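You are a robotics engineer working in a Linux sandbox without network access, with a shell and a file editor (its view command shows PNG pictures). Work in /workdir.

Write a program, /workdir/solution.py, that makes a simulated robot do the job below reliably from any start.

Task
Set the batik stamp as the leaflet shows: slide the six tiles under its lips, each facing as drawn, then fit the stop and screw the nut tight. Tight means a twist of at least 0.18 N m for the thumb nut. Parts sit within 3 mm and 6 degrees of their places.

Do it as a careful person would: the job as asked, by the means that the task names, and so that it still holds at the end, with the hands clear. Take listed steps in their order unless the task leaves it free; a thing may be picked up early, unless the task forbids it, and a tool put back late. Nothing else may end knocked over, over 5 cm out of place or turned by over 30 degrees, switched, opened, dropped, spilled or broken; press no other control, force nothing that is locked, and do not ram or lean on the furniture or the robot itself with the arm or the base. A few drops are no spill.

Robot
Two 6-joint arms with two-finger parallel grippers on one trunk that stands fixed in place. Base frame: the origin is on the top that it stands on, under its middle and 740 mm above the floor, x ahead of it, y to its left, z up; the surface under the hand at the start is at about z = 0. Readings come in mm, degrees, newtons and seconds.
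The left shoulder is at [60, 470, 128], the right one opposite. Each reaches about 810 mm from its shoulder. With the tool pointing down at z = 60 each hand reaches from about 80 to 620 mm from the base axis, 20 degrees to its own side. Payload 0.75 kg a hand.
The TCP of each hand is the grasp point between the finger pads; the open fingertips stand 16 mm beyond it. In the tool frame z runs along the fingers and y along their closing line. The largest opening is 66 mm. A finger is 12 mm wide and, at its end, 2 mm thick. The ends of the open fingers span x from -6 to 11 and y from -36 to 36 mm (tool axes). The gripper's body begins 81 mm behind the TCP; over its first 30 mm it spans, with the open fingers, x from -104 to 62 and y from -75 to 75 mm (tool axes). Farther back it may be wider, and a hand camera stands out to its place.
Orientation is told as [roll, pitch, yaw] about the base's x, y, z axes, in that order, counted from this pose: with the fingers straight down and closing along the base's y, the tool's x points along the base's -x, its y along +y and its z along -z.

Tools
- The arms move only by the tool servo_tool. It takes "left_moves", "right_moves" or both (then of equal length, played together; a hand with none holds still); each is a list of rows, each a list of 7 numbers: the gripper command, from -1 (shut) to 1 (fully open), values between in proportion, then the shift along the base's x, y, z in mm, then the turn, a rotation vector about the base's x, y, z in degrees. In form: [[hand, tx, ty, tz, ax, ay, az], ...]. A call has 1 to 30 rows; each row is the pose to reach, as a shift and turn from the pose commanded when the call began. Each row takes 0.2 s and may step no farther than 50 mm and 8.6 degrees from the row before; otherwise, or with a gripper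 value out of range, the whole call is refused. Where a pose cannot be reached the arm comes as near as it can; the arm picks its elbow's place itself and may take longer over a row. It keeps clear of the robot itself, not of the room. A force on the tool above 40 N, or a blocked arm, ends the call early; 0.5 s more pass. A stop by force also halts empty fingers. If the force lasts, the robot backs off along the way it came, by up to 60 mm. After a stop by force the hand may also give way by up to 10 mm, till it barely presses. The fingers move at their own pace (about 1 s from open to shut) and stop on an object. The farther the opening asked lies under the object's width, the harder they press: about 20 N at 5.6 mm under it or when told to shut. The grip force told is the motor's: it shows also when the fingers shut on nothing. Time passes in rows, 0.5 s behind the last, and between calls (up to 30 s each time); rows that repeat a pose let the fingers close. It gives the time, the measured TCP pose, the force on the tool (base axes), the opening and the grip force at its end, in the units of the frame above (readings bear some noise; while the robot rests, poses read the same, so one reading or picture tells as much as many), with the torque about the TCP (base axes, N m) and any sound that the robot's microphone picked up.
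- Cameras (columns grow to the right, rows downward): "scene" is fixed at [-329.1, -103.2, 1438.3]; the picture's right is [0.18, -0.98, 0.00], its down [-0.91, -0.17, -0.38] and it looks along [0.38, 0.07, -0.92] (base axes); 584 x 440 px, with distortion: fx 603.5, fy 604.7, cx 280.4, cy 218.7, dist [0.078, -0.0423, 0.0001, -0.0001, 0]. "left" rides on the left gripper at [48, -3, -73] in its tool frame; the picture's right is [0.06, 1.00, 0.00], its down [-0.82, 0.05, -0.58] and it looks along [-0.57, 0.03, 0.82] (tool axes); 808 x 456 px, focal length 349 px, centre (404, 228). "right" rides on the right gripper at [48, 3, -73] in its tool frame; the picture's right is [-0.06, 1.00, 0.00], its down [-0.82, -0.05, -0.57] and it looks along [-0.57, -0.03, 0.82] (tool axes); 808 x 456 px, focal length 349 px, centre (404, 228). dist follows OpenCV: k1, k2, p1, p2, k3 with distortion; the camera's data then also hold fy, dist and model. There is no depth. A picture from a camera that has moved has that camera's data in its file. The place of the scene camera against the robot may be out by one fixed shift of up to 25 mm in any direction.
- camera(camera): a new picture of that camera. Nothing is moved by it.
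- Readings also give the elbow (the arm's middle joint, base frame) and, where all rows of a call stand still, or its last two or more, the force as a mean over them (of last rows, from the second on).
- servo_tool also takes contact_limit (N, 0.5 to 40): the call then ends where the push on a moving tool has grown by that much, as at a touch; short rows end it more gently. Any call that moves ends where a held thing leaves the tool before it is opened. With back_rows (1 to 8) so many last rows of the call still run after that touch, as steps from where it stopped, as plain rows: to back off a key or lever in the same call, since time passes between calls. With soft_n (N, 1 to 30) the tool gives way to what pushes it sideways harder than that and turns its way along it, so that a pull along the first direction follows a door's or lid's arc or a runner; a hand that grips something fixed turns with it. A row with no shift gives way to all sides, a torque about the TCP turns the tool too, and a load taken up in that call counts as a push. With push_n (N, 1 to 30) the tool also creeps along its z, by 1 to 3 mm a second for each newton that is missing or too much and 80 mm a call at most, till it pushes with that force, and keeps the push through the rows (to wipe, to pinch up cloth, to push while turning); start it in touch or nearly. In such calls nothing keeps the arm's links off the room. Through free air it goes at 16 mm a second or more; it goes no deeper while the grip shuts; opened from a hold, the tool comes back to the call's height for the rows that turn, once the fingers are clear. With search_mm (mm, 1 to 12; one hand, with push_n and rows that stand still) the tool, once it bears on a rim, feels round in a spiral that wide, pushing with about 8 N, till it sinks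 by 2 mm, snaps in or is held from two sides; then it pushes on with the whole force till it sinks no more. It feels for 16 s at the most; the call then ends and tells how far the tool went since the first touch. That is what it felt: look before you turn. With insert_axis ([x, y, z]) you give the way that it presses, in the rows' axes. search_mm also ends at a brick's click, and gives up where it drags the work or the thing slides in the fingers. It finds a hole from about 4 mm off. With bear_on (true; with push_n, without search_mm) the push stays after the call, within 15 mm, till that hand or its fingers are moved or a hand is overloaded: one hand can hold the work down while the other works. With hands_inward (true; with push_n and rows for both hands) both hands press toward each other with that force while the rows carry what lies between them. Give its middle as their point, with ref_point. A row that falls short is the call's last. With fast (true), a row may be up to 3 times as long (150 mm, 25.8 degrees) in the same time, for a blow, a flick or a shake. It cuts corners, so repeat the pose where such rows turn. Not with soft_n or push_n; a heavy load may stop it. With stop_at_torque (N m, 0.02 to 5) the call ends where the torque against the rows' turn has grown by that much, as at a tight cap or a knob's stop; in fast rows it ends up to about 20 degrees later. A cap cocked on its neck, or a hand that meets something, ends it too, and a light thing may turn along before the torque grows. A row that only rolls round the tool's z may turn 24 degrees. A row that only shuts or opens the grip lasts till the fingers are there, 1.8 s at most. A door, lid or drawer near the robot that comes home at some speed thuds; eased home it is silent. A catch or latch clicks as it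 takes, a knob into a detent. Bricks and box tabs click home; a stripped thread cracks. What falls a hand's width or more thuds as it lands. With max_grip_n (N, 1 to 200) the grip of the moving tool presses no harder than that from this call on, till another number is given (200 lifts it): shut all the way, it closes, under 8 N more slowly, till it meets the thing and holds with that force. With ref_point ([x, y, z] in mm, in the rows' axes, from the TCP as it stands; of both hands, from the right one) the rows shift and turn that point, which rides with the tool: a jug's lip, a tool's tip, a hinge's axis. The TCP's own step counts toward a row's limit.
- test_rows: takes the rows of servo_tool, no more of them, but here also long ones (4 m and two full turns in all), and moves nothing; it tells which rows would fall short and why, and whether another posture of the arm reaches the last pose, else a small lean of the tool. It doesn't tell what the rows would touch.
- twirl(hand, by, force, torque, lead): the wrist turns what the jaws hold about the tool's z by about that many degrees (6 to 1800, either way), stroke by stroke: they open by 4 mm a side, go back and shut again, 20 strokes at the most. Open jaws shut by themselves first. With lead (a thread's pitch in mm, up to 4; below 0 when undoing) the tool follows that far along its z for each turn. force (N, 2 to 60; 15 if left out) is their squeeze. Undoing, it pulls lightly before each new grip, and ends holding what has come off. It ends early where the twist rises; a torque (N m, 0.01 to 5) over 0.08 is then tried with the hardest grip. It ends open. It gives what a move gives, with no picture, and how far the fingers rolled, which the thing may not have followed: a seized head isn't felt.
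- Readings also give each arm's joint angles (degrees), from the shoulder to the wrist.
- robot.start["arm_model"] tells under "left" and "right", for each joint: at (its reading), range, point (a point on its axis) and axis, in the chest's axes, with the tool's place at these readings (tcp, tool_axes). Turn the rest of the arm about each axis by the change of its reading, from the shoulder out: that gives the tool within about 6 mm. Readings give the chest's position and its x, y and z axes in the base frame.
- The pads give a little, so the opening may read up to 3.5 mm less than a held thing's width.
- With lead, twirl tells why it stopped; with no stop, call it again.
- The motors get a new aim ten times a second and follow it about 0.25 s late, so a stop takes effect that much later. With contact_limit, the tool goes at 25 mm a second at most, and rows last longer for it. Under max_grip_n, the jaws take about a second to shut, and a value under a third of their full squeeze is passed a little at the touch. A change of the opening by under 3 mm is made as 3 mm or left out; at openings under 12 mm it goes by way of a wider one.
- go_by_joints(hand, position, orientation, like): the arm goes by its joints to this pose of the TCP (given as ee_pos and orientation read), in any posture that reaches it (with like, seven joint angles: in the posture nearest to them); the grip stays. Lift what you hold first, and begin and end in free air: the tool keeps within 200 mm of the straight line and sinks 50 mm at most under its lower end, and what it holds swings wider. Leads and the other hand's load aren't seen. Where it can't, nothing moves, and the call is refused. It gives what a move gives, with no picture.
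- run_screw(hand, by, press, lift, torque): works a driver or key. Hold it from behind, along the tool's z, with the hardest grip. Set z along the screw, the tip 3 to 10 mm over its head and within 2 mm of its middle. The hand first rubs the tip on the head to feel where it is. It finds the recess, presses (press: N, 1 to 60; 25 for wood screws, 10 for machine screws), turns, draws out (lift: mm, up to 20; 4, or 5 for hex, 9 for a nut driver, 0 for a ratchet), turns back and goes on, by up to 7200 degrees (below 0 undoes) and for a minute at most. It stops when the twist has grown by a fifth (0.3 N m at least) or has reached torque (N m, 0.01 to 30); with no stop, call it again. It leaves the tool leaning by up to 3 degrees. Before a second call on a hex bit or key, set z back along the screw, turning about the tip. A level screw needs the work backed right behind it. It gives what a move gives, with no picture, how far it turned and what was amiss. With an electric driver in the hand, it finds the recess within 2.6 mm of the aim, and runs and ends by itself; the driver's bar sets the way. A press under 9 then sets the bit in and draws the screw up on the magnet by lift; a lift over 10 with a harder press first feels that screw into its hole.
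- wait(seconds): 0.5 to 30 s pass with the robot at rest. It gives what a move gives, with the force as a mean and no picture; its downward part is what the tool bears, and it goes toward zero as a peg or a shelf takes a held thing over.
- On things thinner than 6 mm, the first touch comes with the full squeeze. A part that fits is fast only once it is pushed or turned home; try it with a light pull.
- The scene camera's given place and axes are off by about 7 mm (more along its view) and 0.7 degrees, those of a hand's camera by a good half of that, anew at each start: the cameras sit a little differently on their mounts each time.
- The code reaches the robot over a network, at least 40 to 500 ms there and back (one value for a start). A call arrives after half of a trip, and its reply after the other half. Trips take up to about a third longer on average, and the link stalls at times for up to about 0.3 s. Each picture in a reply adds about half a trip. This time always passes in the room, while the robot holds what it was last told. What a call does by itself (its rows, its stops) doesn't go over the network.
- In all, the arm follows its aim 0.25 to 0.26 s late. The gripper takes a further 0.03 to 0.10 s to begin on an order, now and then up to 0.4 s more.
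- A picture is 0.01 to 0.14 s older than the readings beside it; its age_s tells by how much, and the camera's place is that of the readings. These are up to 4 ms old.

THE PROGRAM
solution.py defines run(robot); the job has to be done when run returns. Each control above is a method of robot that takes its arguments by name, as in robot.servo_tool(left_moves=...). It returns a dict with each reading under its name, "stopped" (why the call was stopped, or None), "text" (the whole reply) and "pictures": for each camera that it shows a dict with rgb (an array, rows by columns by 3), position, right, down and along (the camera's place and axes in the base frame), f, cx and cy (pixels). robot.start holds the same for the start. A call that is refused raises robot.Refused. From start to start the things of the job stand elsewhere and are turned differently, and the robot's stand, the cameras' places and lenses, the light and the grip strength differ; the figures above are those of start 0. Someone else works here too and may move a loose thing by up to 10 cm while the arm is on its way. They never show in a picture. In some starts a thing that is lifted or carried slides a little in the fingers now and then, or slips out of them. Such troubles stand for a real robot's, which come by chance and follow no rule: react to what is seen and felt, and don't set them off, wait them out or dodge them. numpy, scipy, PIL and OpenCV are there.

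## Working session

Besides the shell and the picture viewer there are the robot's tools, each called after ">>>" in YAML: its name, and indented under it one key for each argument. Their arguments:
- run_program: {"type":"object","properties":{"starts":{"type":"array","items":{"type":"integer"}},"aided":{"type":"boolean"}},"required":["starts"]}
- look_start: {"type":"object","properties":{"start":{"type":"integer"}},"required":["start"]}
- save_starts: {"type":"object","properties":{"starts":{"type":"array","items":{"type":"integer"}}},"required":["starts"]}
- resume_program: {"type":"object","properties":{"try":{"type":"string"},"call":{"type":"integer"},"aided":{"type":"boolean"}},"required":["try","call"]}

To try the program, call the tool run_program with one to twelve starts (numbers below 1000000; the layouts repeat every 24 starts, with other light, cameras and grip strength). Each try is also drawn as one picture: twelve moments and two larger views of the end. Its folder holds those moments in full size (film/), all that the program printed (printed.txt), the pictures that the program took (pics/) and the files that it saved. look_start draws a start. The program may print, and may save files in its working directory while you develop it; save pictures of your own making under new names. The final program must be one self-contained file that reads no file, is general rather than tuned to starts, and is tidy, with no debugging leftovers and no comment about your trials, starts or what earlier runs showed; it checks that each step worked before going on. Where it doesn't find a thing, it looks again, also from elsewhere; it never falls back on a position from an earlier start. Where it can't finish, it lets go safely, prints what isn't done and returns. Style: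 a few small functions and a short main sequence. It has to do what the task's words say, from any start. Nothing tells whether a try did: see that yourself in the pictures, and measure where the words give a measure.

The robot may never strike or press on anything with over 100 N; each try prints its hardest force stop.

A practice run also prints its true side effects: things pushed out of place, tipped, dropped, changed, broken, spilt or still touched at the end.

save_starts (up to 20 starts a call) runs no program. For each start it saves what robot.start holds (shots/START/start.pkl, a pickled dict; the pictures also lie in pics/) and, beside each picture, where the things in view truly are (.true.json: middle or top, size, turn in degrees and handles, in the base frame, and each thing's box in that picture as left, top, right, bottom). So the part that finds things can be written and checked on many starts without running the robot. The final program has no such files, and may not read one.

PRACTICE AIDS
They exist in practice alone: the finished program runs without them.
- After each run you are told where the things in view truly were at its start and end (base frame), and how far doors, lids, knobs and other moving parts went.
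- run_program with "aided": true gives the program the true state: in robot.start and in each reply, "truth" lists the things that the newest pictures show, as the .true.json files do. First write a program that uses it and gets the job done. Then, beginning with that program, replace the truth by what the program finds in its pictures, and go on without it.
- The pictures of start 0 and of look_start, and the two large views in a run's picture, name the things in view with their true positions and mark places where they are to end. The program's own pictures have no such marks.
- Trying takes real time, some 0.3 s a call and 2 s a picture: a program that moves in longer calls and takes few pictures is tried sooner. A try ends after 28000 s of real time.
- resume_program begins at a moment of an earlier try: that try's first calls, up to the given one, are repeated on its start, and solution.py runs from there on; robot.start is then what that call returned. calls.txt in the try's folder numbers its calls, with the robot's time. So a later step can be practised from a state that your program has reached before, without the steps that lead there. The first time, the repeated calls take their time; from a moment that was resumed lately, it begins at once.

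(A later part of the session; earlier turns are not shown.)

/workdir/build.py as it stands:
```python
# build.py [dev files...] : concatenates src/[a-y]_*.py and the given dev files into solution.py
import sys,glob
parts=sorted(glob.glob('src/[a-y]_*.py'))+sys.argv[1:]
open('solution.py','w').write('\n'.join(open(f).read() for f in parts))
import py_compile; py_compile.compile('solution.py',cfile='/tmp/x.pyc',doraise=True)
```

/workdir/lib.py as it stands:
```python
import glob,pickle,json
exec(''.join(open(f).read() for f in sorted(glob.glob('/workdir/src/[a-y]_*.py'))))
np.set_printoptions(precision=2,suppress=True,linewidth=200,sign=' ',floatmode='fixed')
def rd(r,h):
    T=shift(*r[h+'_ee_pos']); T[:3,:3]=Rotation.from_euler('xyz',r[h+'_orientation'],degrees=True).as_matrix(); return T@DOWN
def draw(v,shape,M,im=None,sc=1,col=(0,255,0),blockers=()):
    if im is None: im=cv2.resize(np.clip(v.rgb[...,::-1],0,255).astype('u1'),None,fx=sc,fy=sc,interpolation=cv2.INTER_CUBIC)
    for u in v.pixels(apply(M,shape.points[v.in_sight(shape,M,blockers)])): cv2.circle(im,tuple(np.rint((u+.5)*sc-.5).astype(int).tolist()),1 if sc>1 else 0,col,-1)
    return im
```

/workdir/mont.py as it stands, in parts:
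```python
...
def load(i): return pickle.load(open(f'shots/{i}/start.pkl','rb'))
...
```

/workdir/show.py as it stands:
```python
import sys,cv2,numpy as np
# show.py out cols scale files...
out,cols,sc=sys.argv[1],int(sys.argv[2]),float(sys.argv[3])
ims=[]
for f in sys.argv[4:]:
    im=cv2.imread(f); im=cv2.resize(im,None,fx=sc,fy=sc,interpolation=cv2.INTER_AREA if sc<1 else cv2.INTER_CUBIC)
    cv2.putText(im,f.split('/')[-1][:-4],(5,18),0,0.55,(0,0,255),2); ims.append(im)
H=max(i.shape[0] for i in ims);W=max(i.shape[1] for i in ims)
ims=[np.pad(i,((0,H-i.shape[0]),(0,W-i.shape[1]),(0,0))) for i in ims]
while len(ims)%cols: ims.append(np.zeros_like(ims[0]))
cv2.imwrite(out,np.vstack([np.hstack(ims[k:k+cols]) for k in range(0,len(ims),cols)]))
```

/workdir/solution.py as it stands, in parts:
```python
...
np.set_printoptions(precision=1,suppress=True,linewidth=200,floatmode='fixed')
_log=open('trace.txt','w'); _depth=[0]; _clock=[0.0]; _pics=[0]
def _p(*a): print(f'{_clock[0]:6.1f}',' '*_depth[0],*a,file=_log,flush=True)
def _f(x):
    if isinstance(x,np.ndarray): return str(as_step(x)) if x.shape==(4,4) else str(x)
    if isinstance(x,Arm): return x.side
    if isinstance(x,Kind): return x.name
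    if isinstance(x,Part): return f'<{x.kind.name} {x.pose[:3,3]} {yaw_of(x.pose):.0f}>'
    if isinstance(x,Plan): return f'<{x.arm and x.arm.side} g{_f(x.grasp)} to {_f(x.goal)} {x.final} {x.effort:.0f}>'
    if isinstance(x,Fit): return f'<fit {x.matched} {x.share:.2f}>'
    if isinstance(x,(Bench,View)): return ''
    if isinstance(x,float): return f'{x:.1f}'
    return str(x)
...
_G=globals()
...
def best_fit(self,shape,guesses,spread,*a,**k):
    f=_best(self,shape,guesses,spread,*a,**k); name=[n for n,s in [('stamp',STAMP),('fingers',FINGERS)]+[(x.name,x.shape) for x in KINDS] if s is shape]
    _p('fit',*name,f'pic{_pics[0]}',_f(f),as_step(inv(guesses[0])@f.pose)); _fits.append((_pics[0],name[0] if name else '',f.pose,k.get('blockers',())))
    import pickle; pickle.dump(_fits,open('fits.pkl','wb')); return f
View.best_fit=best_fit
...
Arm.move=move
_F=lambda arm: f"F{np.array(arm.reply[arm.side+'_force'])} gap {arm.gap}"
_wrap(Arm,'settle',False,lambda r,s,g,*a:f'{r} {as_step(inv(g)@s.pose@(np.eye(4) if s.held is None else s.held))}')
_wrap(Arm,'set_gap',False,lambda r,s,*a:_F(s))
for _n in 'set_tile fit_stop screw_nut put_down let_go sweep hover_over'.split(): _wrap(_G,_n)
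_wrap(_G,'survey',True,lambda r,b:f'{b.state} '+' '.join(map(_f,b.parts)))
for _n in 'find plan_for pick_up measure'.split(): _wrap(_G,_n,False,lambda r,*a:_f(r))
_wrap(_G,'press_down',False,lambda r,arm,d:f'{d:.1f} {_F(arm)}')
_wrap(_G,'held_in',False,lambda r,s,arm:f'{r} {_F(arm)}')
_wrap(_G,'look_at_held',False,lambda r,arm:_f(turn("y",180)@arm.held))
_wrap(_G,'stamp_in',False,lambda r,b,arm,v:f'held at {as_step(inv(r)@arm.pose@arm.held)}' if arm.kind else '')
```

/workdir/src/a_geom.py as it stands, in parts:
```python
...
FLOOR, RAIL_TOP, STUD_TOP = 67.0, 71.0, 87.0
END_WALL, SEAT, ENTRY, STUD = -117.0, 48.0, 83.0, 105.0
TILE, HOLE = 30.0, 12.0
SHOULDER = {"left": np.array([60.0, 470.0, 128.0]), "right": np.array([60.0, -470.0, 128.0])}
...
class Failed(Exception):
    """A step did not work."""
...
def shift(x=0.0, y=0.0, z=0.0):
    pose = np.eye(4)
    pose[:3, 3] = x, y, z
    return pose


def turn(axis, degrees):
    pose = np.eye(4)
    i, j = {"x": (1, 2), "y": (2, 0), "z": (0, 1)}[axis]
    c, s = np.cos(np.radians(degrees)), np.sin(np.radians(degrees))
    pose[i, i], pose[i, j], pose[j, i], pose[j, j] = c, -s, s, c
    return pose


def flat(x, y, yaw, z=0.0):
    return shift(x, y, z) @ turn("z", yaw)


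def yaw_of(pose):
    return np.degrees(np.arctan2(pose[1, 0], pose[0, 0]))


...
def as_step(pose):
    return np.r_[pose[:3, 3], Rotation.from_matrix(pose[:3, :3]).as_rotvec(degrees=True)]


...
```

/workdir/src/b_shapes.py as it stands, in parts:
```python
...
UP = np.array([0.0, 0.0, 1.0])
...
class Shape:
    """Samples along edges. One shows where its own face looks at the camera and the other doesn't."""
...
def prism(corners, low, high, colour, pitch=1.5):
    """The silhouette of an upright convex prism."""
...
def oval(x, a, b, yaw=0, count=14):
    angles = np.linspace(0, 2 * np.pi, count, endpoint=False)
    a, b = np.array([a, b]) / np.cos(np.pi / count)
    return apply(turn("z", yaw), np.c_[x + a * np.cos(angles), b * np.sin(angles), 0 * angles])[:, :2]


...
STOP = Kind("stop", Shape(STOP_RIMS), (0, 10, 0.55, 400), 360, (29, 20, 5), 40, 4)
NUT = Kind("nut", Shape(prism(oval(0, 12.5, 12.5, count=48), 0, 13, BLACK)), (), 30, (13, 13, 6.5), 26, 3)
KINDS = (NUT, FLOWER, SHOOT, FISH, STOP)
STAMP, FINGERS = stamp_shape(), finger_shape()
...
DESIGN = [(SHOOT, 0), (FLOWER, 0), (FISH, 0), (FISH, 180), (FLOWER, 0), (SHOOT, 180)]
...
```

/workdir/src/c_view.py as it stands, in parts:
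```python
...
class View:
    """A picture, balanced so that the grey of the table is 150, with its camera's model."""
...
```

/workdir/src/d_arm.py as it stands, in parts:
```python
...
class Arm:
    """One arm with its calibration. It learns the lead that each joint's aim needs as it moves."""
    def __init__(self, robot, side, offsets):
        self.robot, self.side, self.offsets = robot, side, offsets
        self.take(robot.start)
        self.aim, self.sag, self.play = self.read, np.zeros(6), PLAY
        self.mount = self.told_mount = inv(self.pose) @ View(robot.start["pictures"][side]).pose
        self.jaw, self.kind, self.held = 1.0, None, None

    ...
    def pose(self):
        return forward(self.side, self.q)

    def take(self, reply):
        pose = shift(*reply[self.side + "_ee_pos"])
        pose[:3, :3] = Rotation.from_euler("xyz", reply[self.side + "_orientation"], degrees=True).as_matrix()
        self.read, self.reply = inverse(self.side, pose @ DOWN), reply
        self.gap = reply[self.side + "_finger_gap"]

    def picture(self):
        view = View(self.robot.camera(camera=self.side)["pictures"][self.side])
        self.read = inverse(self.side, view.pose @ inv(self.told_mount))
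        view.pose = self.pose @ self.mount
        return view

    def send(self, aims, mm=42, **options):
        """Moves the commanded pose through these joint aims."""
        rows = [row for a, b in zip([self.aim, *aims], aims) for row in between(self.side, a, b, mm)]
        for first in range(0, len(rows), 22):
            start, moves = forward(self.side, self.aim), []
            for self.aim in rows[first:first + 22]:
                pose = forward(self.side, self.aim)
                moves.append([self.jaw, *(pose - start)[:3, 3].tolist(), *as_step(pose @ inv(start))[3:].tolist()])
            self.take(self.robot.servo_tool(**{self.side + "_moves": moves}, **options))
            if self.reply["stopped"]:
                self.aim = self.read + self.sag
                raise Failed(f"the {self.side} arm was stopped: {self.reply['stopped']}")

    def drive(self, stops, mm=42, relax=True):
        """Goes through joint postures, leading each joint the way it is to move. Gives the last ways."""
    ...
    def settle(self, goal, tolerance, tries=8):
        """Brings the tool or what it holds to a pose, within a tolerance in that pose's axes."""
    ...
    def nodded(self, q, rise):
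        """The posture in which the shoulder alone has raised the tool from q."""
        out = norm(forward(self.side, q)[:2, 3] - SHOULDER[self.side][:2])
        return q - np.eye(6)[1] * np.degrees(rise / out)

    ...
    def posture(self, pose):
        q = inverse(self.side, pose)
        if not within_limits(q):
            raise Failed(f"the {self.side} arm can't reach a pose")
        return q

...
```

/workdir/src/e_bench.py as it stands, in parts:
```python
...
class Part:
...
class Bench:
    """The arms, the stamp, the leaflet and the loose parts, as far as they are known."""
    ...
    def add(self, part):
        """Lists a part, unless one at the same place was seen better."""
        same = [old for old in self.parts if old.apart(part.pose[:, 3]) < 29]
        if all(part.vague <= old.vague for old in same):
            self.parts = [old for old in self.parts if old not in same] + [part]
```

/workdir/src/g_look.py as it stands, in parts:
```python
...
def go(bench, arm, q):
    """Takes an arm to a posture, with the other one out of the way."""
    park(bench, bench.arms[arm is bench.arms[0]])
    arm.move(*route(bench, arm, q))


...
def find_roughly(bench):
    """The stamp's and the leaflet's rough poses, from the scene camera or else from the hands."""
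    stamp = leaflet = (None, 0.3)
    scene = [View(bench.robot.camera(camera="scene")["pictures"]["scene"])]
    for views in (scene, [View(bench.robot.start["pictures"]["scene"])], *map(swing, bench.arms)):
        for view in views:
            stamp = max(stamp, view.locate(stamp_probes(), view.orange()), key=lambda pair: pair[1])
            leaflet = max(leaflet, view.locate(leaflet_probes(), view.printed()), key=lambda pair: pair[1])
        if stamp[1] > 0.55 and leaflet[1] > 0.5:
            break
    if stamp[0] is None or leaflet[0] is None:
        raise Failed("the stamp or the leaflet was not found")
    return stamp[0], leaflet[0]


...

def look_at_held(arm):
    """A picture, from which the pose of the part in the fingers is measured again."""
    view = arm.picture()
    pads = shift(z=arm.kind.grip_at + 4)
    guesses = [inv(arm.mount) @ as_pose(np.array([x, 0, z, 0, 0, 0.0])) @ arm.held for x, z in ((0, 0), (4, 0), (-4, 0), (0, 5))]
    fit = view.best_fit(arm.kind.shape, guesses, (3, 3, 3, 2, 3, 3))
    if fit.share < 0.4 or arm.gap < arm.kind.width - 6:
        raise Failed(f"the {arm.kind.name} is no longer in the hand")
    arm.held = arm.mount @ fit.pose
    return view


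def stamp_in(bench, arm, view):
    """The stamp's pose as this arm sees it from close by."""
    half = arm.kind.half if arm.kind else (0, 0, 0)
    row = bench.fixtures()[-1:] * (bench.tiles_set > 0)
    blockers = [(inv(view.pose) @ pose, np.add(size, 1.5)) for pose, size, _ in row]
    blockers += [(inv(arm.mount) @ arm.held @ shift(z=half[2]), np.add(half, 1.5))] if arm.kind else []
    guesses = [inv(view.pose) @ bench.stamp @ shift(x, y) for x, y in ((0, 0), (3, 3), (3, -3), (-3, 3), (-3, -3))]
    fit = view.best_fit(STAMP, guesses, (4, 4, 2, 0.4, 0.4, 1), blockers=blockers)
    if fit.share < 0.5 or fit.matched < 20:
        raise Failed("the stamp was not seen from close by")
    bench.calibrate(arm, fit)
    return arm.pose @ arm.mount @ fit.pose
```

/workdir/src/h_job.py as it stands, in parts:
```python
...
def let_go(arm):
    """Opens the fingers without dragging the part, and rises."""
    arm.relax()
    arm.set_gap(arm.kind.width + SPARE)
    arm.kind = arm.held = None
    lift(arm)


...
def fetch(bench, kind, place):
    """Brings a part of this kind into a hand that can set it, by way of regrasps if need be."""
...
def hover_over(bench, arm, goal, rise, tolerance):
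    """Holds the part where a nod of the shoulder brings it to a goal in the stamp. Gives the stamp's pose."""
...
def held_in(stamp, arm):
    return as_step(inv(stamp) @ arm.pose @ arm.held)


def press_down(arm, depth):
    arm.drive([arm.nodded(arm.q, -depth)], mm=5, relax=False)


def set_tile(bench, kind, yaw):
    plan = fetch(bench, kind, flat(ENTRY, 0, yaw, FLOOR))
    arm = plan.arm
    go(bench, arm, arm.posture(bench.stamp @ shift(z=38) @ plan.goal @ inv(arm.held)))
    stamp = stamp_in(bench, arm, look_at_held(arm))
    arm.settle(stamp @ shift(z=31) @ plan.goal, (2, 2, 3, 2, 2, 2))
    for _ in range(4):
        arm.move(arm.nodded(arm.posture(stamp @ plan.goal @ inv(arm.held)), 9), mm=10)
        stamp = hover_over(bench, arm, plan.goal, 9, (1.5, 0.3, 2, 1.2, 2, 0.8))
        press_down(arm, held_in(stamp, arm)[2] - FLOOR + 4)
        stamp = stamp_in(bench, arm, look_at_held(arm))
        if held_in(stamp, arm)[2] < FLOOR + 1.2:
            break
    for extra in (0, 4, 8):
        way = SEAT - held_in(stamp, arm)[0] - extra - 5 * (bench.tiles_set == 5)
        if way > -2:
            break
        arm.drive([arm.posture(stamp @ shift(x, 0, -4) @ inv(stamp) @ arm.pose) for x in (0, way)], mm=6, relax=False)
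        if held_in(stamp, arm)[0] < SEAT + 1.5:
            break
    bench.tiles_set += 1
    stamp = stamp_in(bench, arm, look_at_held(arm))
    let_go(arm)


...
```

View /workdir/v/a.png

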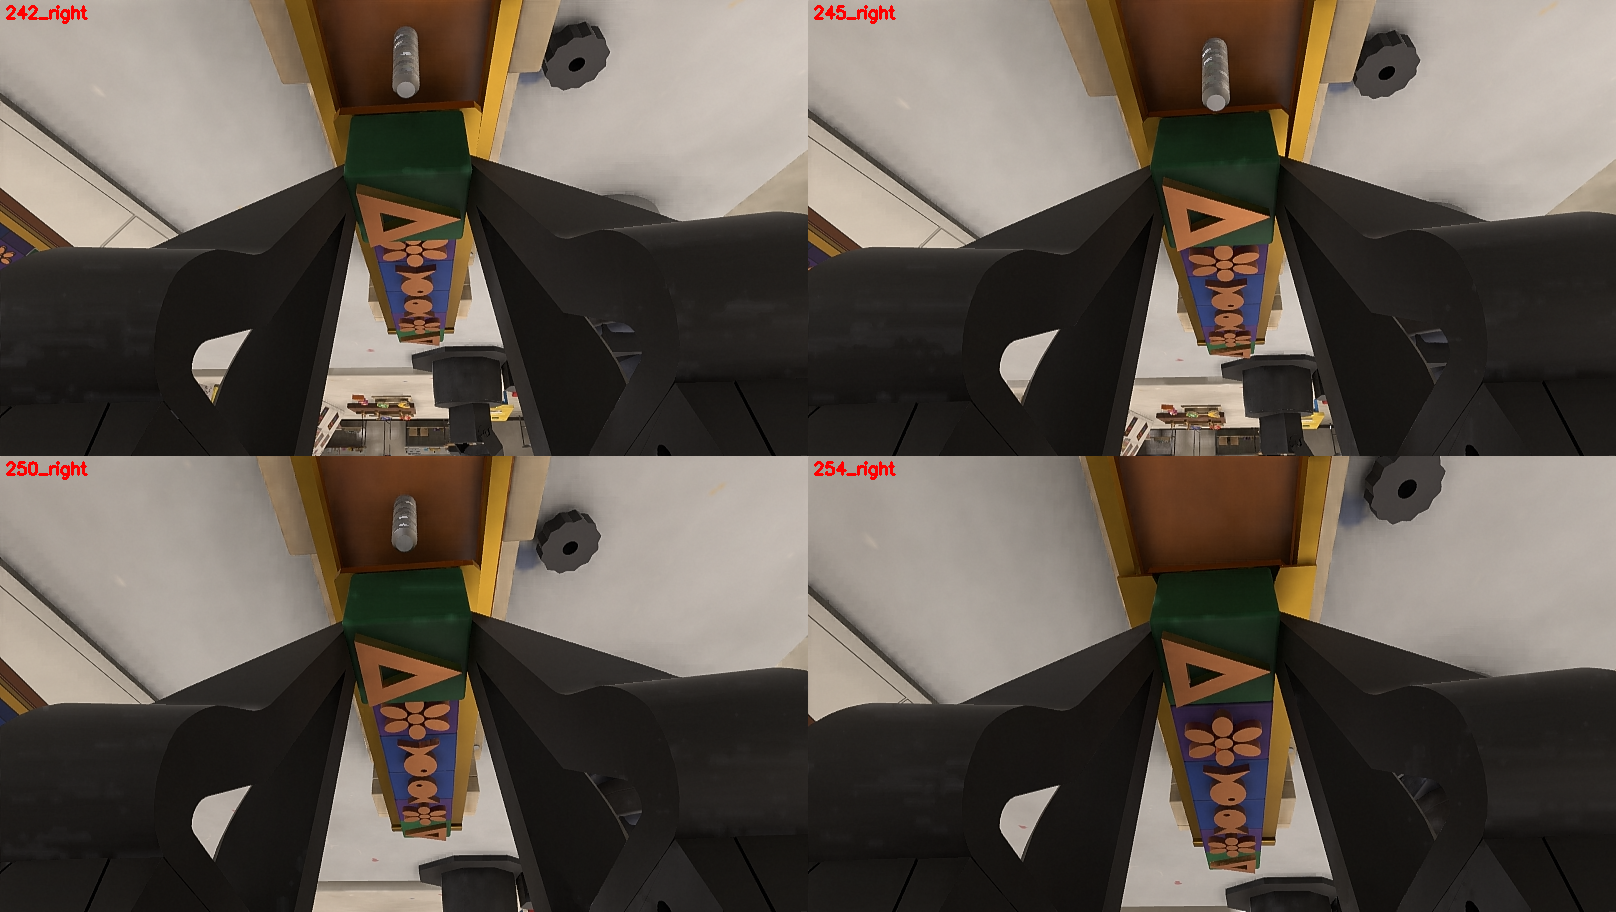

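```bash
cd /workdir && python - <<'E'
import re
s=open('src/h_job.py').read()
a=s.index('def set_tile')
s=s[:a]+'''def lower_into(bench, arm, goal, rise, tolerance, shifts):
    """Lowers the held part to a snug place in the stamp, lifting and aiming again where it catches."""
    for x, y in shifts:
        aim = shift(x, y) @ goal
        arm.move(arm.nodded(arm.posture(bench.stamp @ aim @ inv(arm.held)), rise), mm=10)
        stamp = hover_over(bench, arm, aim, rise, tolerance)
        press_down(arm, held_in(stamp, arm)[2] - goal[2, 3] + 4)
        stamp = stamp_in(bench, arm, look_at_held(arm))
        if held_in(stamp, arm)[2] < goal[2, 3] + 1.2:
            return stamp
    raise Failed(f"the {arm.kind.name} does not go in")


def bring(bench, kind, place, above):
    """Fetches a part and holds it so far above its place. Gives the arm and the part's goal."""
    plan = fetch(bench, kind, place)
    arm = plan.arm
    go(bench, arm, arm.posture(bench.stamp @ shift(z=7) @ above @ plan.goal @ inv(arm.held)))
    stamp = stamp_in(bench, arm, look_at_held(arm))
    arm.settle(stamp @ above @ plan.goal, (2, 2, 3, 2, 2, 2))
    return arm, plan.goal


def set_tile(bench, kind, yaw):
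    arm, goal = bring(bench, kind, flat(ENTRY, 0, yaw, FLOOR), shift(z=31))
    stamp = lower_into(bench, arm, goal, 9, (1.5, 0.3, 2, 1.2, 2, 0.8), [(0, 0)] * 5)
    for extra in (0, 4, 8):
        way = SEAT - held_in(stamp, arm)[0] - extra - 5 * (bench.tiles_set == 5)
        if way > -2:
            break
        arm.drive([arm.posture(stamp @ shift(x, 0, -4) @ inv(stamp) @ arm.pose) for x in (0, way)], mm=6, relax=False)
        if held_in(stamp, arm)[0] < SEAT + 1.5:
            break
    bench.tiles_set += 1
    stamp = stamp_in(bench, arm, look_at_held(arm))
    let_go(arm)


AROUND = [(0, 0), (1, 0), (-1, 0), (0, 0.8), (0, -0.8), (2, 0), (-2, 0), (0, 0)]


def fit_stop(bench):
    arm, goal = bring(bench, STOP, flat(STUD - HOLE, 0, 0, FLOOR), shift(3, 0, 35))
    arm.settle(bench.stamp @ shift(3, 0, 25) @ goal, (1.5, 1.5, 2, 2, 2, 2))
    stamp = lower_into(bench, arm, shift(z=15) @ goal, 9, (0.5, 0.4, 1.5, 1.2, 1.5, 0.8), AROUND)
    arm.drive([arm.posture(stamp @ shift(z=-4) @ goal @ inv(arm.held))], mm=6, relax=False)
    stamp = stamp_in(bench, arm, look_at_held(arm))
    let_go(arm)
    arm.picture()


def screw_nut(bench):
    arm, goal = bring(bench, NUT, flat(STUD, 0, 0, STUD_TOP - 1), shift(z=18))
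    stamp = hover_over(bench, arm, goal, 5, (0.4, 0.4, 1.5, 1.2, 1.2, 5))
    press_down(arm, held_in(stamp, arm)[2] - goal[2, 3] + 3)
    stamp = stamp_in(bench, arm, look_at_held(arm))
    for _ in range(4):
        arm.take(bench.robot.twirl(hand=arm.side, by=720, force=20, torque=0.25, lead=1.0))
        print(arm.reply["text"])
        arm.picture()


def run(robot):
    bench = Bench(robot)
    steps = [(survey,), *((set_tile, kind, yaw) for kind, yaw in DESIGN), (fit_stop,), (screw_nut,)]
    try:
        for step, *details in steps:
            step(bench, *details)
    except Failed as why:
        print(why)
'''
open('src/h_job.py','w').write(s)
s=open('src/d_arm.py').read()
s=s.replace('''        self.take(robot.start)
''','''        self.take(robot.camera(camera=side))
''').replace('View(robot.start["pictures"][side]).pose','View(self.reply["pictures"][side]).pose')
open('src/d_arm.py','w').write(s)
s=open('src/g_look.py').read()
s=s.replace('''    scene = [View(bench.robot.camera(camera="scene")["pictures"]["scene"])]
    for views in (scene, [View(bench.robot.start["pictures"]["scene"])], *map(swing, bench.arms)):''','''    scene = [View(bench.robot.camera(camera="scene")["pictures"]["scene"])]
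    for views in (scene, *map(swing, bench.arms)):''')
open('src/g_look.py','w').write(s)
E
cat > dev/trace.py <<'E'

# ---- development hooks
import pickle as _pk, base64 as _b64
np.set_printoptions(precision=1,suppress=True,linewidth=200,floatmode='fixed')
_log=open('trace.txt','w'); _depth=[0]; _clock=[0.0]; _pics=[0]; _calls=[0]; _G=globals()
_RESUME=_G.get('_RESUME')
def _p(*a): print(f'{_calls[0]:3d} {_clock[0]:5.0f}',' '*_depth[0],*a,file=_log,flush=True)
def _f(x):
    if isinstance(x,np.ndarray): return str(as_step(x)) if x.shape==(4,4) else str(x)
    if isinstance(x,Arm): return x.side
    if isinstance(x,Kind): return x.name
    if isinstance(x,Part): return f'<{x.kind.name} {x.pose[:3,3]} {yaw_of(x.pose):.0f}'+(f' UP{x.pose[2,:3]}>' if x.pose[2,2]<.99 else '>')
    if isinstance(x,Plan): return f'<{x.arm and x.arm.side} g{_f(x.grasp)} to {_f(x.goal)} {x.final} {x.effort:.0f}>'
    if isinstance(x,Fit): return f'<fit {x.matched} {x.share:.2f}>'
    if isinstance(x,(Bench,View)) or callable(x): return ''
    if isinstance(x,float): return f'{x:.1f}'
    return str(x)[:60]
def _wrap(owner,name,before=True,after=None):
    get=owner.get if isinstance(owner,dict) else lambda n: getattr(owner,n,None)
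    fn=get(name)
    if fn is None: return
    @functools.wraps(fn)
    def w(*a,**k):
        if before: _p(name,*map(_f,a))
        _depth[0]+=1
        try: r=fn(*a,**k)
        except Exception as e:
            _depth[0]-=1
            if not getattr(e,'_told',0): _p(name,'RAISED',repr(e)); e._told=1
            raise
        _depth[0]-=1
        if after: _p('=',name,after(r,*a))
        return r
    if isinstance(owner,dict): owner[name]=w
    else: setattr(owner,name,w)
class _Proxy:
    def __init__(s,r): s.r=r; s.Refused=r.Refused; s.start=r.start
    def __getattr__(s,n):
        def call(**k):
            _calls[0]+=1
            try: out=getattr(s.r,n)(**k)
            except Exception as e: _p('REFUSED',n,e); raise
            _clock[0]=out.get('clock',_clock[0])
            if n=='camera':
                _pics[0]+=1; pic=out['pictures'][k['camera']]
                cv2.imwrite(f'c{_calls[0]:03d}.png',pic['rgb'][...,::-1]); _shots[_calls[0]]={a:b for a,b in pic.items() if a!='rgb'}
                if 'truth' in out: _shots[_calls[0]]['truth']=out['truth']
                _pk.dump(_shots,open('shots.pkl','wb'))
            else:
                t=[l for l in out['text'].split('\n') if not l.split(':')[0].startswith(('left_','right_','chest','clock'))]
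                if n!='servo_tool' or out['stopped'] or len(k)>1 or any('sound' in l or 'hear' in l for l in t): _p('TEXT',n,{a:b for a,b in k.items() if 'moves' not in a},' | '.join(t)[:700])
            return out
        return call
_shots={}
_best=View.best_fit; _fits=[]
def best_fit(self,shape,guesses,spread,*a,**k):
    f=_best(self,shape,guesses,spread,*a,**k); name=[n for n,s in [('stamp',STAMP),('fingers',FINGERS)]+[(x.name,x.shape) for x in KINDS] if s is shape]
    _p('fit',*name,_f(f),as_step(inv(guesses[0])@f.pose)); _fits.append((_calls[0],name[0] if name else '',f.pose,k.get('blockers',()),self.pose))
    _pk.dump(_fits,open('fits.pkl','wb')); return f
View.best_fit=best_fit
_move=Arm.move
def move(self,*stops,**k):
    d=stops[-1]-[self.q,*stops][-2]; _move(self,*stops,**k)
    with np.printoptions(precision=2): _p('move',len(stops),d,'short',stops[-1]-self.q,'play',self.play)
Arm.move=move
_F=lambda arm: f"F{np.array(arm.reply[arm.side+'_force'])} gap {arm.gap}"
_wrap(Arm,'settle',False,lambda r,s,g,*a:f'{r} {as_step(inv(g)@s.pose@(np.eye(4) if s.held is None else s.held))}')
_wrap(Arm,'set_gap',False,lambda r,s,*a:_F(s))
for _n in 'set_tile fit_stop screw_nut put_down let_go sweep hover_over lower_into recover slide_in tighten inspect'.split(): _wrap(_G,_n)
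_wrap(_G,'survey',True,lambda r,b:f'{b.state} '+' '.join(map(_f,b.parts)))
for _n in 'find plan_for pick_up measure'.split(): _wrap(_G,_n,False,lambda r,*a:_f(r))
_wrap(_G,'press_down',False,lambda r,arm,d:f'{d:.1f} {_F(arm)}')
_wrap(_G,'held_in',False,lambda r,s,arm:f'{r} {_F(arm)}')
_wrap(_G,'look_at_held',False,lambda r,arm:_f(turn("y",180)@arm.held))
_wrap(_G,'stamp_in',False,lambda r,b,arm,v:f'held at {as_step(inv(r)@arm.pose@arm.held)}' if arm.kind else '')
# checkpoints: the bench is saved before each step; a resumed run restores it and skips the steps before
_ki=lambda k: KINDS.index(k) if k else None
def _save(b,index):
    d={k:v for k,v in vars(b).items() if k not in('robot','arms','parts')}
    d['parts']=[(_ki(p.kind),p.pose,p.vague) for p in b.parts]
    arms=[{k:(_ki(v) if k=='kind' else v) for k,v in vars(a).items() if k not in('robot','offsets','reply')} for a in b.arms]
    _pk.dump((index,_calls[0],d,arms),open(f'ckpt{index}.pkl','wb'))
def _restore(b,r):
    index,calls,d,arms=r; b.state[:]=d.pop('state'); b.parts=[Part(KINDS[k],p,v) for k,p,v in d.pop('parts')]; vars(b).update(d); _calls[0]+=calls
    for a,s in zip(b.arms,arms): vars(a).update(s); a.kind=None if a.kind is None else KINDS[a.kind]
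_stepno=[0]
def _step(name):
    fn=_G[name]
    @functools.wraps(fn)
    def w(b,*a):
        index={'survey':0,'set_tile':1+(b.tiles_set if not _RESUME or _stepno[0]>=_RESUME[0] else _stepno[0]-1),'fit_stop':7,'screw_nut':8}[name]
        if _RESUME and _stepno[0]<_RESUME[0]:
            _stepno[0]+=1
            if _stepno[0]==_RESUME[0] and _RESUME[2]: _restore(b,_RESUME)
            elif index==0 and not _RESUME[2]: b.tiles_set=6; fn(b,*a)
            return
        if index not in _saved: _saved.add(index); _save(b,index); _p('CKPT',index)
        return fn(b,*a)
    _G[name]=w
_saved=set()
for _n in 'survey set_tile fit_stop screw_nut'.split(): _step(_n)
_run=run
def run(robot): _run(_Proxy(robot))
E
cat > resume.py <<'E'
# resume.py RUN STEP [more dev files]: builds a dev solution that goes on at that checkpoint; prints the call to resume from
import sys,pickle,base64,subprocess
r=pickle.load(open(f'runs/{sys.argv[1]}/ckpt{sys.argv[2]}.pkl','rb'))
open('dev/_resume.py','w').write(f"import pickle,base64\n_RESUME=pickle.loads(base64.b64decode({base64.b64encode(pickle.dumps(r))!r}))\n")
subprocess.run(['python','build.py','dev/_resume.py',*sys.argv[3:],'dev/trace.py']); print('resume at call',r[1])
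E
python build.py dev/trace.py
```

```text
(no output)
```

>>> run_program:
  starts: [53,49,57,58]

```text
start 53: the program crashed; ended at 1 s after 1 calls; force stops 0; side effects: none; picture: runs/010_start53/film.png
truly, at the start (base frame, mm): shoot tile middle [133.0, 163.0, 15.0], turned 64.0 degrees; flower tile middle [10.0, -146.0, 15.0], turned -166.0 degrees; fish tile middle [287.0, -103.0, 15.0], turned -51.0 degrees; fish tile middle [285.0, -230.0, 15.0], turned 160.0 degrees; flower tile middle [96.0, 103.0, 15.0], turned 60.0 degrees; shoot tile middle [-34.0, 152.0, 15.0], turned 157.0 degrees; end stop middle [32.0, -320.0, 5.0], turned 68.0 degrees; thumb nut middle [68.0, -160.0, 7.0], turned 23.0 degrees; stamp back middle [140.0, -100.0, 49.0], turned -90.0 degrees; leaflet middle [444.0, -149.0, 133.0], turned -85.0 degrees
truly, at the end (base frame, mm): shoot tile middle [133.0, 163.0, 15.0], turned 64.0 degrees; flower tile middle [10.0, -146.0, 15.0], turned -166.0 degrees; fish tile middle [287.0, -103.0, 15.0], turned -51.0 degrees; fish tile middle [285.0, -230.0, 15.0], turned 160.0 degrees; flower tile middle [96.0, 103.0, 15.0], turned 60.0 degrees; shoot tile middle [-34.0, 152.0, 15.0], turned 157.0 degrees; end stop middle [32.0, -320.0, 5.0], turned 68.0 degrees; thumb nut middle [68.0, -160.0, 7.0], turned 23.0 degrees; stamp back middle [140.0, -100.0, 49.0], turned -90.0 degrees; leaflet middle [444.0, -149.0, 133.0], turned -85.0 degrees
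Traceback (most recent call last):
  File "solution.py", line 1206, in run
    def run(robot): _run(_Proxy(robot))
                    ~~~~^^^^^^^^^^^^^^^
  File "solution.py", line 1096, in run
    bench = Bench(robot)
  File "solution.py", line 563, in __init__
    self.arms = [Arm(robot, "left", self.state[:6]), Arm(robot, "right", self.state[6:12])]
                 ~~~^^^^^^^^^^^^^^^^^^^^^^^^^^^^^^^
  File "solution.py", line 436, in __init__
    self.take(robot.camera(camera=side))
    ~~~~~~~~~^^^^^^^^^^^^^^^^^^^^^^^^^^^
  File "solution.py", line 450, in take
    pose = shift(*reply[self.side + "_ee_pos"])
                  ~~~~~^^^^^^^^^^^^^^^^^^^^^^^
KeyError: 'left_ee_pos'

start 49: the program crashed; ended at 0 s after 1 calls; force stops 0; side effects: none; picture: runs/010_start49/film.png
truly, at the start (base frame, mm): shoot tile middle [235.0, -65.0, 15.0], turned -3.0 degrees; flower tile middle [44.0, -175.0, 15.0], turned 35.0 degrees; fish tile middle [205.0, 114.0, 15.0], turned 74.0 degrees; fish tile middle [240.0, -172.0, 15.0], turned -93.0 degrees; flower tile middle [183.0, 264.0, 15.0], turned -146.0 degrees; shoot tile middle [339.0, 185.0, 15.0], turned -48.0 degrees; end stop middle [354.0, -401.0, 5.0], turned -134.0 degrees; thumb nut middle [259.0, -338.0, 7.0], turned 62.0 degrees; leaflet middle [400.0, -100.0, 133.0], turned -92.0 degrees; stamp back middle [140.0, -100.0, 49.0], turned -90.0 degrees
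truly, at the end (base frame, mm): shoot tile middle [235.0, -65.0, 15.0], turned -3.0 degrees; flower tile middle [44.0, -175.0, 15.0], turned 35.0 degrees; fish tile middle [205.0, 114.0, 15.0], turned 74.0 degrees; fish tile middle [240.0, -172.0, 15.0], turned -93.0 degrees; flower tile middle [183.0, 264.0, 15.0], turned -146.0 degrees; shoot tile middle [339.0, 185.0, 15.0], turned -48.0 degrees; end stop middle [354.0, -401.0, 5.0], turned -134.0 degrees; thumb nut middle [259.0, -338.0, 7.0], turned 62.0 degrees; leaflet middle [400.0, -100.0, 133.0], turned -92.0 degrees; stamp back middle [140.0, -100.0, 49.0], turned -90.0 degrees
Traceback (most recent call last):
  File "solution.py", line 1206, in run
    def run(robot): _run(_Proxy(robot))
                    ~~~~^^^^^^^^^^^^^^^
  File "solution.py", line 1096, in run
    bench = Bench(robot)
  File "solution.py", line 563, in __init__
    self.arms = [Arm(robot, "left", self.state[:6]), Arm(robot, "right", self.state[6:12])]
                 ~~~^^^^^^^^^^^^^^^^^^^^^^^^^^^^^^^
  File "solution.py", line 436, in __init__
    self.take(robot.camera(camera=side))
    ~~~~~~~~~^^^^^^^^^^^^^^^^^^^^^^^^^^^
  File "solution.py", line 450, in take
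    pose = shift(*reply[self.side + "_ee_pos"])
                  ~~~~~^^^^^^^^^^^^^^^^^^^^^^^
KeyError: 'left_ee_pos'

start 57: the program crashed; ended at 0 s after 1 calls; force stops 0; side effects: none; picture: runs/010_start57/film.png
truly, at the start (base frame, mm): shoot tile middle [99.0, 271.0, 15.0], turned 29.0 degrees; flower tile middle [220.0, -143.0, 15.0], turned -104.0 degrees; fish tile middle [99.0, 144.0, 15.0], turned -156.0 degrees; fish tile middle [248.0, -300.0, 15.0], turned -44.0 degrees; flower tile middle [259.0, 47.0, 15.0], turned -68.0 degrees; shoot tile middle [30.0, 174.0, 15.0], turned -142.0 degrees; end stop middle [233.0, -69.0, 5.0], turned -84.0 degrees; thumb nut middle [87.0, -294.0, 7.0], turned -20.0 degrees
truly, at the end (base frame, mm): shoot tile middle [99.0, 271.0, 15.0], turned 29.0 degrees; flower tile middle [220.0, -143.0, 15.0], turned -104.0 degrees; fish tile middle [99.0, 144.0, 15.0], turned -156.0 degrees; fish tile middle [248.0, -300.0, 15.0], turned -44.0 degrees; flower tile middle [259.0, 47.0, 15.0], turned -68.0 degrees; shoot tile middle [30.0, 174.0, 15.0], turned -142.0 degrees; end stop middle [233.0, -69.0, 5.0], turned -84.0 degrees; thumb nut middle [87.0, -294.0, 7.0], turned -20.0 degrees
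Traceback (most recent call last):
  File "solution.py", line 1206, in run
    def run(robot): _run(_Proxy(robot))
                    ~~~~^^^^^^^^^^^^^^^
  File "solution.py", line 1096, in run
    bench = Bench(robot)
  File "solution.py", line 563, in __init__
    self.arms = [Arm(robot, "left", self.state[:6]), Arm(robot, "right", self.state[6:12])]
                 ~~~^^^^^^^^^^^^^^^^^^^^^^^^^^^^^^^
  File "solution.py", line 436, in __init__
    self.take(robot.camera(camera=side))
    ~~~~~~~~~^^^^^^^^^^^^^^^^^^^^^^^^^^^
  File "solution.py", line 450, in take
    pose = shift(*reply[self.side + "_ee_pos"])
                  ~~~~~^^^^^^^^^^^^^^^^^^^^^^^
KeyError: 'left_ee_pos'

start 58: the program crashed; ended at 1 s after 1 calls; force stops 0; side effects: none; picture: runs/010_start58/film.png
truly, at the start (base frame, mm): shoot tile middle [151.0, 212.0, 15.0], turned -138.0 degrees; flower tile middle [218.0, -257.0, 15.0], turned 116.0 degrees; fish tile middle [217.0, -9.0, 15.0], turned 63.0 degrees; fish tile middle [233.0, -180.0, 15.0], turned 8.0 degrees; flower tile middle [138.0, 303.0, 15.0], turned 1.0 degrees; shoot tile middle [223.0, 118.0, 15.0], turned -85.0 degrees; end stop middle [410.0, -379.0, 5.0], turned -175.0 degrees; thumb nut middle [46.0, -302.0, 7.0], turned -44.0 degrees; stamp back middle [140.0, -100.0, 49.0], turned -90.0 degrees; leaflet middle [441.0, -79.0, 133.0], turned -81.0 degrees
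truly, at the end (base frame, mm): shoot tile middle [151.0, 212.0, 15.0], turned -138.0 degrees; flower tile middle [218.0, -257.0, 15.0], turned 116.0 degrees; fish tile middle [217.0, -9.0, 15.0], turned 63.0 degrees; fish tile middle [233.0, -180.0, 15.0], turned 8.0 degrees; flower tile middle [138.0, 303.0, 15.0], turned 1.0 degrees; shoot tile middle [223.0, 118.0, 15.0], turned -85.0 degrees; end stop middle [410.0, -379.0, 5.0], turned -175.0 degrees; thumb nut middle [46.0, -302.0, 7.0], turned -44.0 degrees; stamp back middle [140.0, -100.0, 49.0], turned -90.0 degrees; leaflet middle [441.0, -79.0, 133.0], turned -81.0 degrees
Traceback (most recent call last):
  File "solution.py", line 1206, in run
    def run(robot): _run(_Proxy(robot))
                    ~~~~^^^^^^^^^^^^^^^
  File "solution.py", line 1096, in run
    bench = Bench(robot)
  File "solution.py", line 563, in __init__
    self.arms = [Arm(robot, "left", self.state[:6]), Arm(robot, "right", self.state[6:12])]
                 ~~~^^^^^^^^^^^^^^^^^^^^^^^^^^^^^^^
  File "solution.py", line 436, in __init__
    self.take(robot.camera(camera=side))
    ~~~~~~~~~^^^^^^^^^^^^^^^^^^^^^^^^^^^
  File "solution.py", line 450, in take
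    pose = shift(*reply[self.side + "_ee_pos"])
                  ~~~~~^^^^^^^^^^^^^^^^^^^^^^^
KeyError: 'left_ee_pos'
```

```bash
cd /workdir && python - <<'E'
s=open('src/d_arm.py').read()
s=s.replace('self.take(robot.camera(camera=side))','self.take(robot.start)').replace('View(self.reply["pictures"][side]).pose','View(robot.start["pictures"][side]).pose')
open('src/d_arm.py','w').write(s)
s=open('dev/trace.py').read()
s=s.replace('''s.start=r.start
''','''s.start=dict(r.start); _RESUME and s.start.update(pictures={h:r.camera(camera=h)['pictures'][h] for h in SHOULDER})
''')
open('dev/trace.py','w').write(s)
E
python build.py dev/trace.py
```

```text
(no output)
```

>>> run_program:
  starts: [53,49]

```text
start 53: the program ran to its end; ended at 217 s after 112 calls; force stops 0; side effects: none; picture: runs/011_start53/film.png
truly, at the start (base frame, mm): shoot tile middle [133.0, 163.0, 15.0], turned 64.0 degrees; flower tile middle [10.0, -146.0, 15.0], turned -166.0 degrees; fish tile middle [287.0, -103.0, 15.0], turned -51.0 degrees; fish tile middle [285.0, -230.0, 15.0], turned 160.0 degrees; flower tile middle [96.0, 103.0, 15.0], turned 60.0 degrees; shoot tile middle [-34.0, 152.0, 15.0], turned 157.0 degrees; end stop middle [32.0, -320.0, 5.0], turned 68.0 degrees; thumb nut middle [68.0, -160.0, 7.0], turned 23.0 degrees; stamp back middle [140.0, -100.0, 49.0], turned -90.0 degrees; leaflet middle [444.0, -149.0, 133.0], turned -85.0 degrees
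truly, at the end (base frame, mm): shoot tile middle [133.0, 163.0, 15.0], turned 64.0 degrees; flower tile middle [140.0, -147.0, 81.0], turned -90.0 degrees; fish tile middle [287.0, -103.0, 15.0], turned -51.0 degrees; fish tile middle [293.0, -246.0, 15.0], turned 163.0 degrees; flower tile middle [96.0, 103.0, 15.0], turned 60.0 degrees; shoot tile middle [140.0, -117.0, 81.0], turned -90.0 degrees; end stop middle [32.0, -320.0, 5.0], turned 68.0 degrees; thumb nut middle [68.0, -160.0, 7.0], turned 23.0 degrees; leaflet middle [444.0, -149.0, 133.0], turned -85.0 degrees; stamp back middle [140.0, -100.0, 49.0], turned -90.0 degrees
the right arm was stopped: stopped in row 7 (right hand): the held thing left the tool; the commanded pose is now the measured one

start 49: the program ran to its end; ended at 177 s after 113 calls; force stops 0; side effects: cap tile1 is still touched; picture: runs/011_start49/film.png
truly, at the start (base frame, mm): shoot tile middle [235.0, -65.0, 15.0], turned -3.0 degrees; flower tile middle [44.0, -175.0, 15.0], turned 35.0 degrees; fish tile middle [205.0, 114.0, 15.0], turned 74.0 degrees; fish tile middle [240.0, -172.0, 15.0], turned -93.0 degrees; flower tile middle [183.0, 264.0, 15.0], turned -146.0 degrees; shoot tile middle [339.0, 185.0, 15.0], turned -48.0 degrees; end stop middle [354.0, -401.0, 5.0], turned -134.0 degrees; thumb nut middle [259.0, -338.0, 7.0], turned 62.0 degrees; leaflet middle [400.0, -100.0, 133.0], turned -92.0 degrees; stamp back middle [140.0, -100.0, 49.0], turned -90.0 degrees
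truly, at the end (base frame, mm): shoot tile middle [140.0, -144.0, 81.0], turned -90.0 degrees; flower tile middle [140.0, -179.0, 84.0], turned 90.0 degrees; fish tile middle [205.0, 114.0, 15.0], turned 74.0 degrees; fish tile middle [240.0, -172.0, 15.0], turned -93.0 degrees; flower tile middle [183.0, 264.0, 15.0], turned -146.0 degrees; shoot tile middle [339.0, 185.0, 15.0], turned -48.0 degrees; end stop middle [354.0, -401.0, 5.0], turned -134.0 degrees; thumb nut middle [259.0, -338.0, 7.0], turned 62.0 degrees; stamp back middle [140.0, -100.0, 49.0], turned -90.0 degrees; leaflet middle [400.0, -100.0, 133.0], turned -92.0 degrees
the flower tile is no longer in the hand
```

```bash
cd /workdir && tail -9 runs/011_start53/trace.txt | cut -c1-260; echo; tail -32 runs/011_start49/trace.txt | grep -v " move " | cut -c1-200; python show.py v/a.png 2 0.8 $(ls runs/011_start49/c*.png | tail -4)
```

```text
108   209     fit fish tile <fit 148 0.84> [0.1 0.8 0.5 0.0 0.4 0.1]
108   209    = measure <fish tile [ 280.2 -235.2    0.2] 159>
109   211     move 1 [-0.34  1.74  1.51  0.89 -3.03 -1.04] short [-0.08 -0.02 -0.03  0.14  0.10  0.04] play [0.40 0.75 0.22 0.40 0.10 0.33]
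109   211    = settle True [ 0.1 -0.3  0.1 -0.0 -0.1 -0.2]
110   213    move 1 [-0.08  3.11  1.77  0.16 -4.82 -0.01] short [ 0.00 -0.19  0.15  0.23 -0.28  0.16] play [0.40 0.75 0.28 0.40 0.10 0.33]
110   213    = settle True [-0.5 -0.5  0.4  0.4 -0.0 -0.3]
111   215    = set_gap F[ 0.5  1.5 -0.1] gap 29.1
112   217    TEXT servo_tool {} right joints allow a turn about the tool's z of: [110.0, -240.0] | stopped in row 7 (right hand): the held thing left the tool; the commanded pose is now the measured one
112   217   pick_up RAISED Failed('the right arm was stopped: stopped in row 7 (right hand): the held thing left the tool; the commanded pose is now the measured one')

100   161     = settle True [ 1.1  0.1 -0.8  0.2 -0.8  0.2]
101   161      fit flower tile <fit 195 0.92> [-0.0  0.0  0.0  0.0  0.1 -0.0]
101   161     = look_at_held [ -1.3  -0.1 -27.8  -0.3  -0.4  -0.4]
101   161      fit stamp <fit 299 0.96> [-1.9 -0.2 -0.1 -0.0 -0.1 -0.0]
101   161     = stamp_in held at [  80.2   -0.3   75.1   -3.9    0.1 -179.8]
102   163     = settle True [ 0.8 -0.1 -0.8  0.3 -0.7  0.2]
103   163      fit flower tile <fit 191 0.91> [-0.0  0.0  0.0  0.0 -0.0  0.0]
103   163     = look_at_held [ -1.3  -0.1 -27.8  -0.2  -0.4  -0.4]
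103   163      fit stamp <fit 298 0.95> [-1.4 -0.3 -0.0 -0.2 -0.0 -0.0]
103   163     = stamp_in held at [  79.3   -0.2   75.2   -3.8    0.3 -179.7]
107   170     = settle True [-0.9 -0.1 -0.9  0.4  0.1 -0.3]
108   170      fit flower tile <fit 195 0.91> [ 0.0 -0.0 -0.0 -0.0  0.0 -0.0]
108   170     = look_at_held [ -1.3  -0.1 -27.9  -0.3  -0.4  -0.4]
108   170      fit stamp <fit 290 0.95> [-1.9 -0.3 -0.1 -0.2 -0.1 -0.0]
108   170     = stamp_in held at [ 81.8  -0.4  74.7   2.7   0.1 179.7]
109   172     = settle True [-0.8  0.0 -1.0  0.4 -0.1 -0.3]
110   172      fit flower tile <fit 200 0.93> [-0.0 -0.0  0.0 -0.0  0.0 -0.0]
110   172     = look_at_held [ -1.3  -0.1 -27.9  -0.3  -0.4  -0.4]
110   172      fit stamp <fit 297 0.95> [-1.8 -0.2 -0.2 -0.1 -0.1 -0.0]
110   172     = stamp_in held at [ 81.4  -0.3  74.8   2.9   0.1 179.7]
111   174     = settle True [-0.6 -0.1 -0.9  0.4 -0.2 -0.1]
111   174    = held_in [ 81.9   0.6  75.1   2.9  -0.1 179.9] F[ 0.1 -1.6 -0.1] gap 29.1
112   176    = press_down 12.1 F[-2.0 -9.4 15.7] gap 29.1
113   176     fit flower tile <fit 73 0.33> [-2.7  0.2  0.9  0.3 -2.6  0.1]
113   176    look_at_held RAISED Failed('the flower tile is no longer in the hand')
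```

View /workdir/v/a.png

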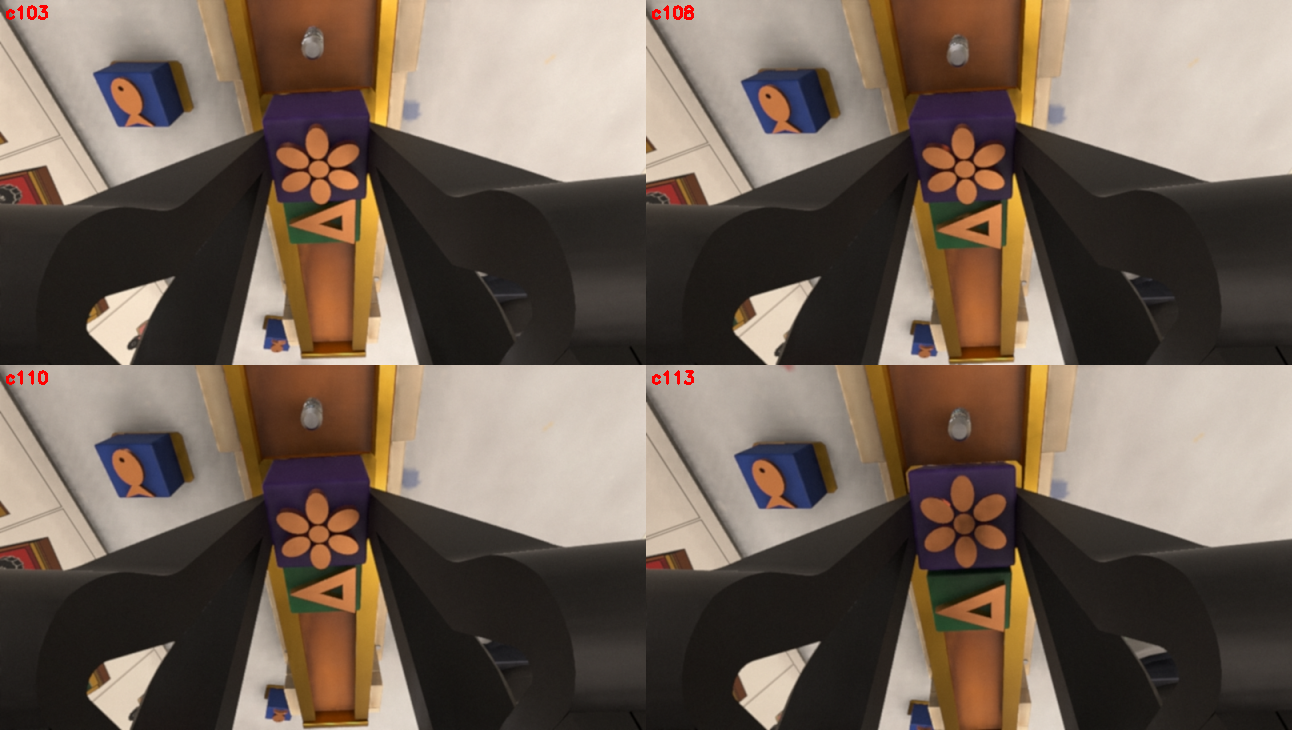

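```bash
cd /workdir && cat >> lib.py <<'E'
def shot(run,n):
    p=dict(pickle.load(open(f'/workdir/runs/{run}/shots.pkl','rb'))[n]); p['rgb']=cv2.imread(f'/workdir/runs/{run}/c{n:03d}.png')[...,::-1]; return View(p)
def fits(run,n=None,name=None): return [f for f in pickle.load(open(f'/workdir/runs/{run}/fits.pkl','rb')) if n in(None,f[0]) and name in(None,f[1])]
E
cat > t7.py <<'E'
from lib import *
ims=[]
for run,n in (('011_start49',110),('011_start49',113)):
    v=shot(run,n); F=fits(run,110,'stamp')[0]
    im=draw(v,STAMP,F[2],sc=2,blockers=F[3])
    stud=Shape(prism(oval(STUD,3,3,count=16),FLOOR,STUD_TOP,(-1,0,1),1))
    if n==110: im=draw(v,stud,F[2],im,sc=2,col=(255,0,255)); ims.append(im[:,500:1150])
    else: ims.append(cv2.resize(np.clip(v.rgb[...,::-1],0,255).astype('u1'),None,fx=2,fy=2)[:,500:1150])
cv2.imwrite('v/a.png',np.hstack(ims))
E
python t7.py
```

```text
(no output)
```

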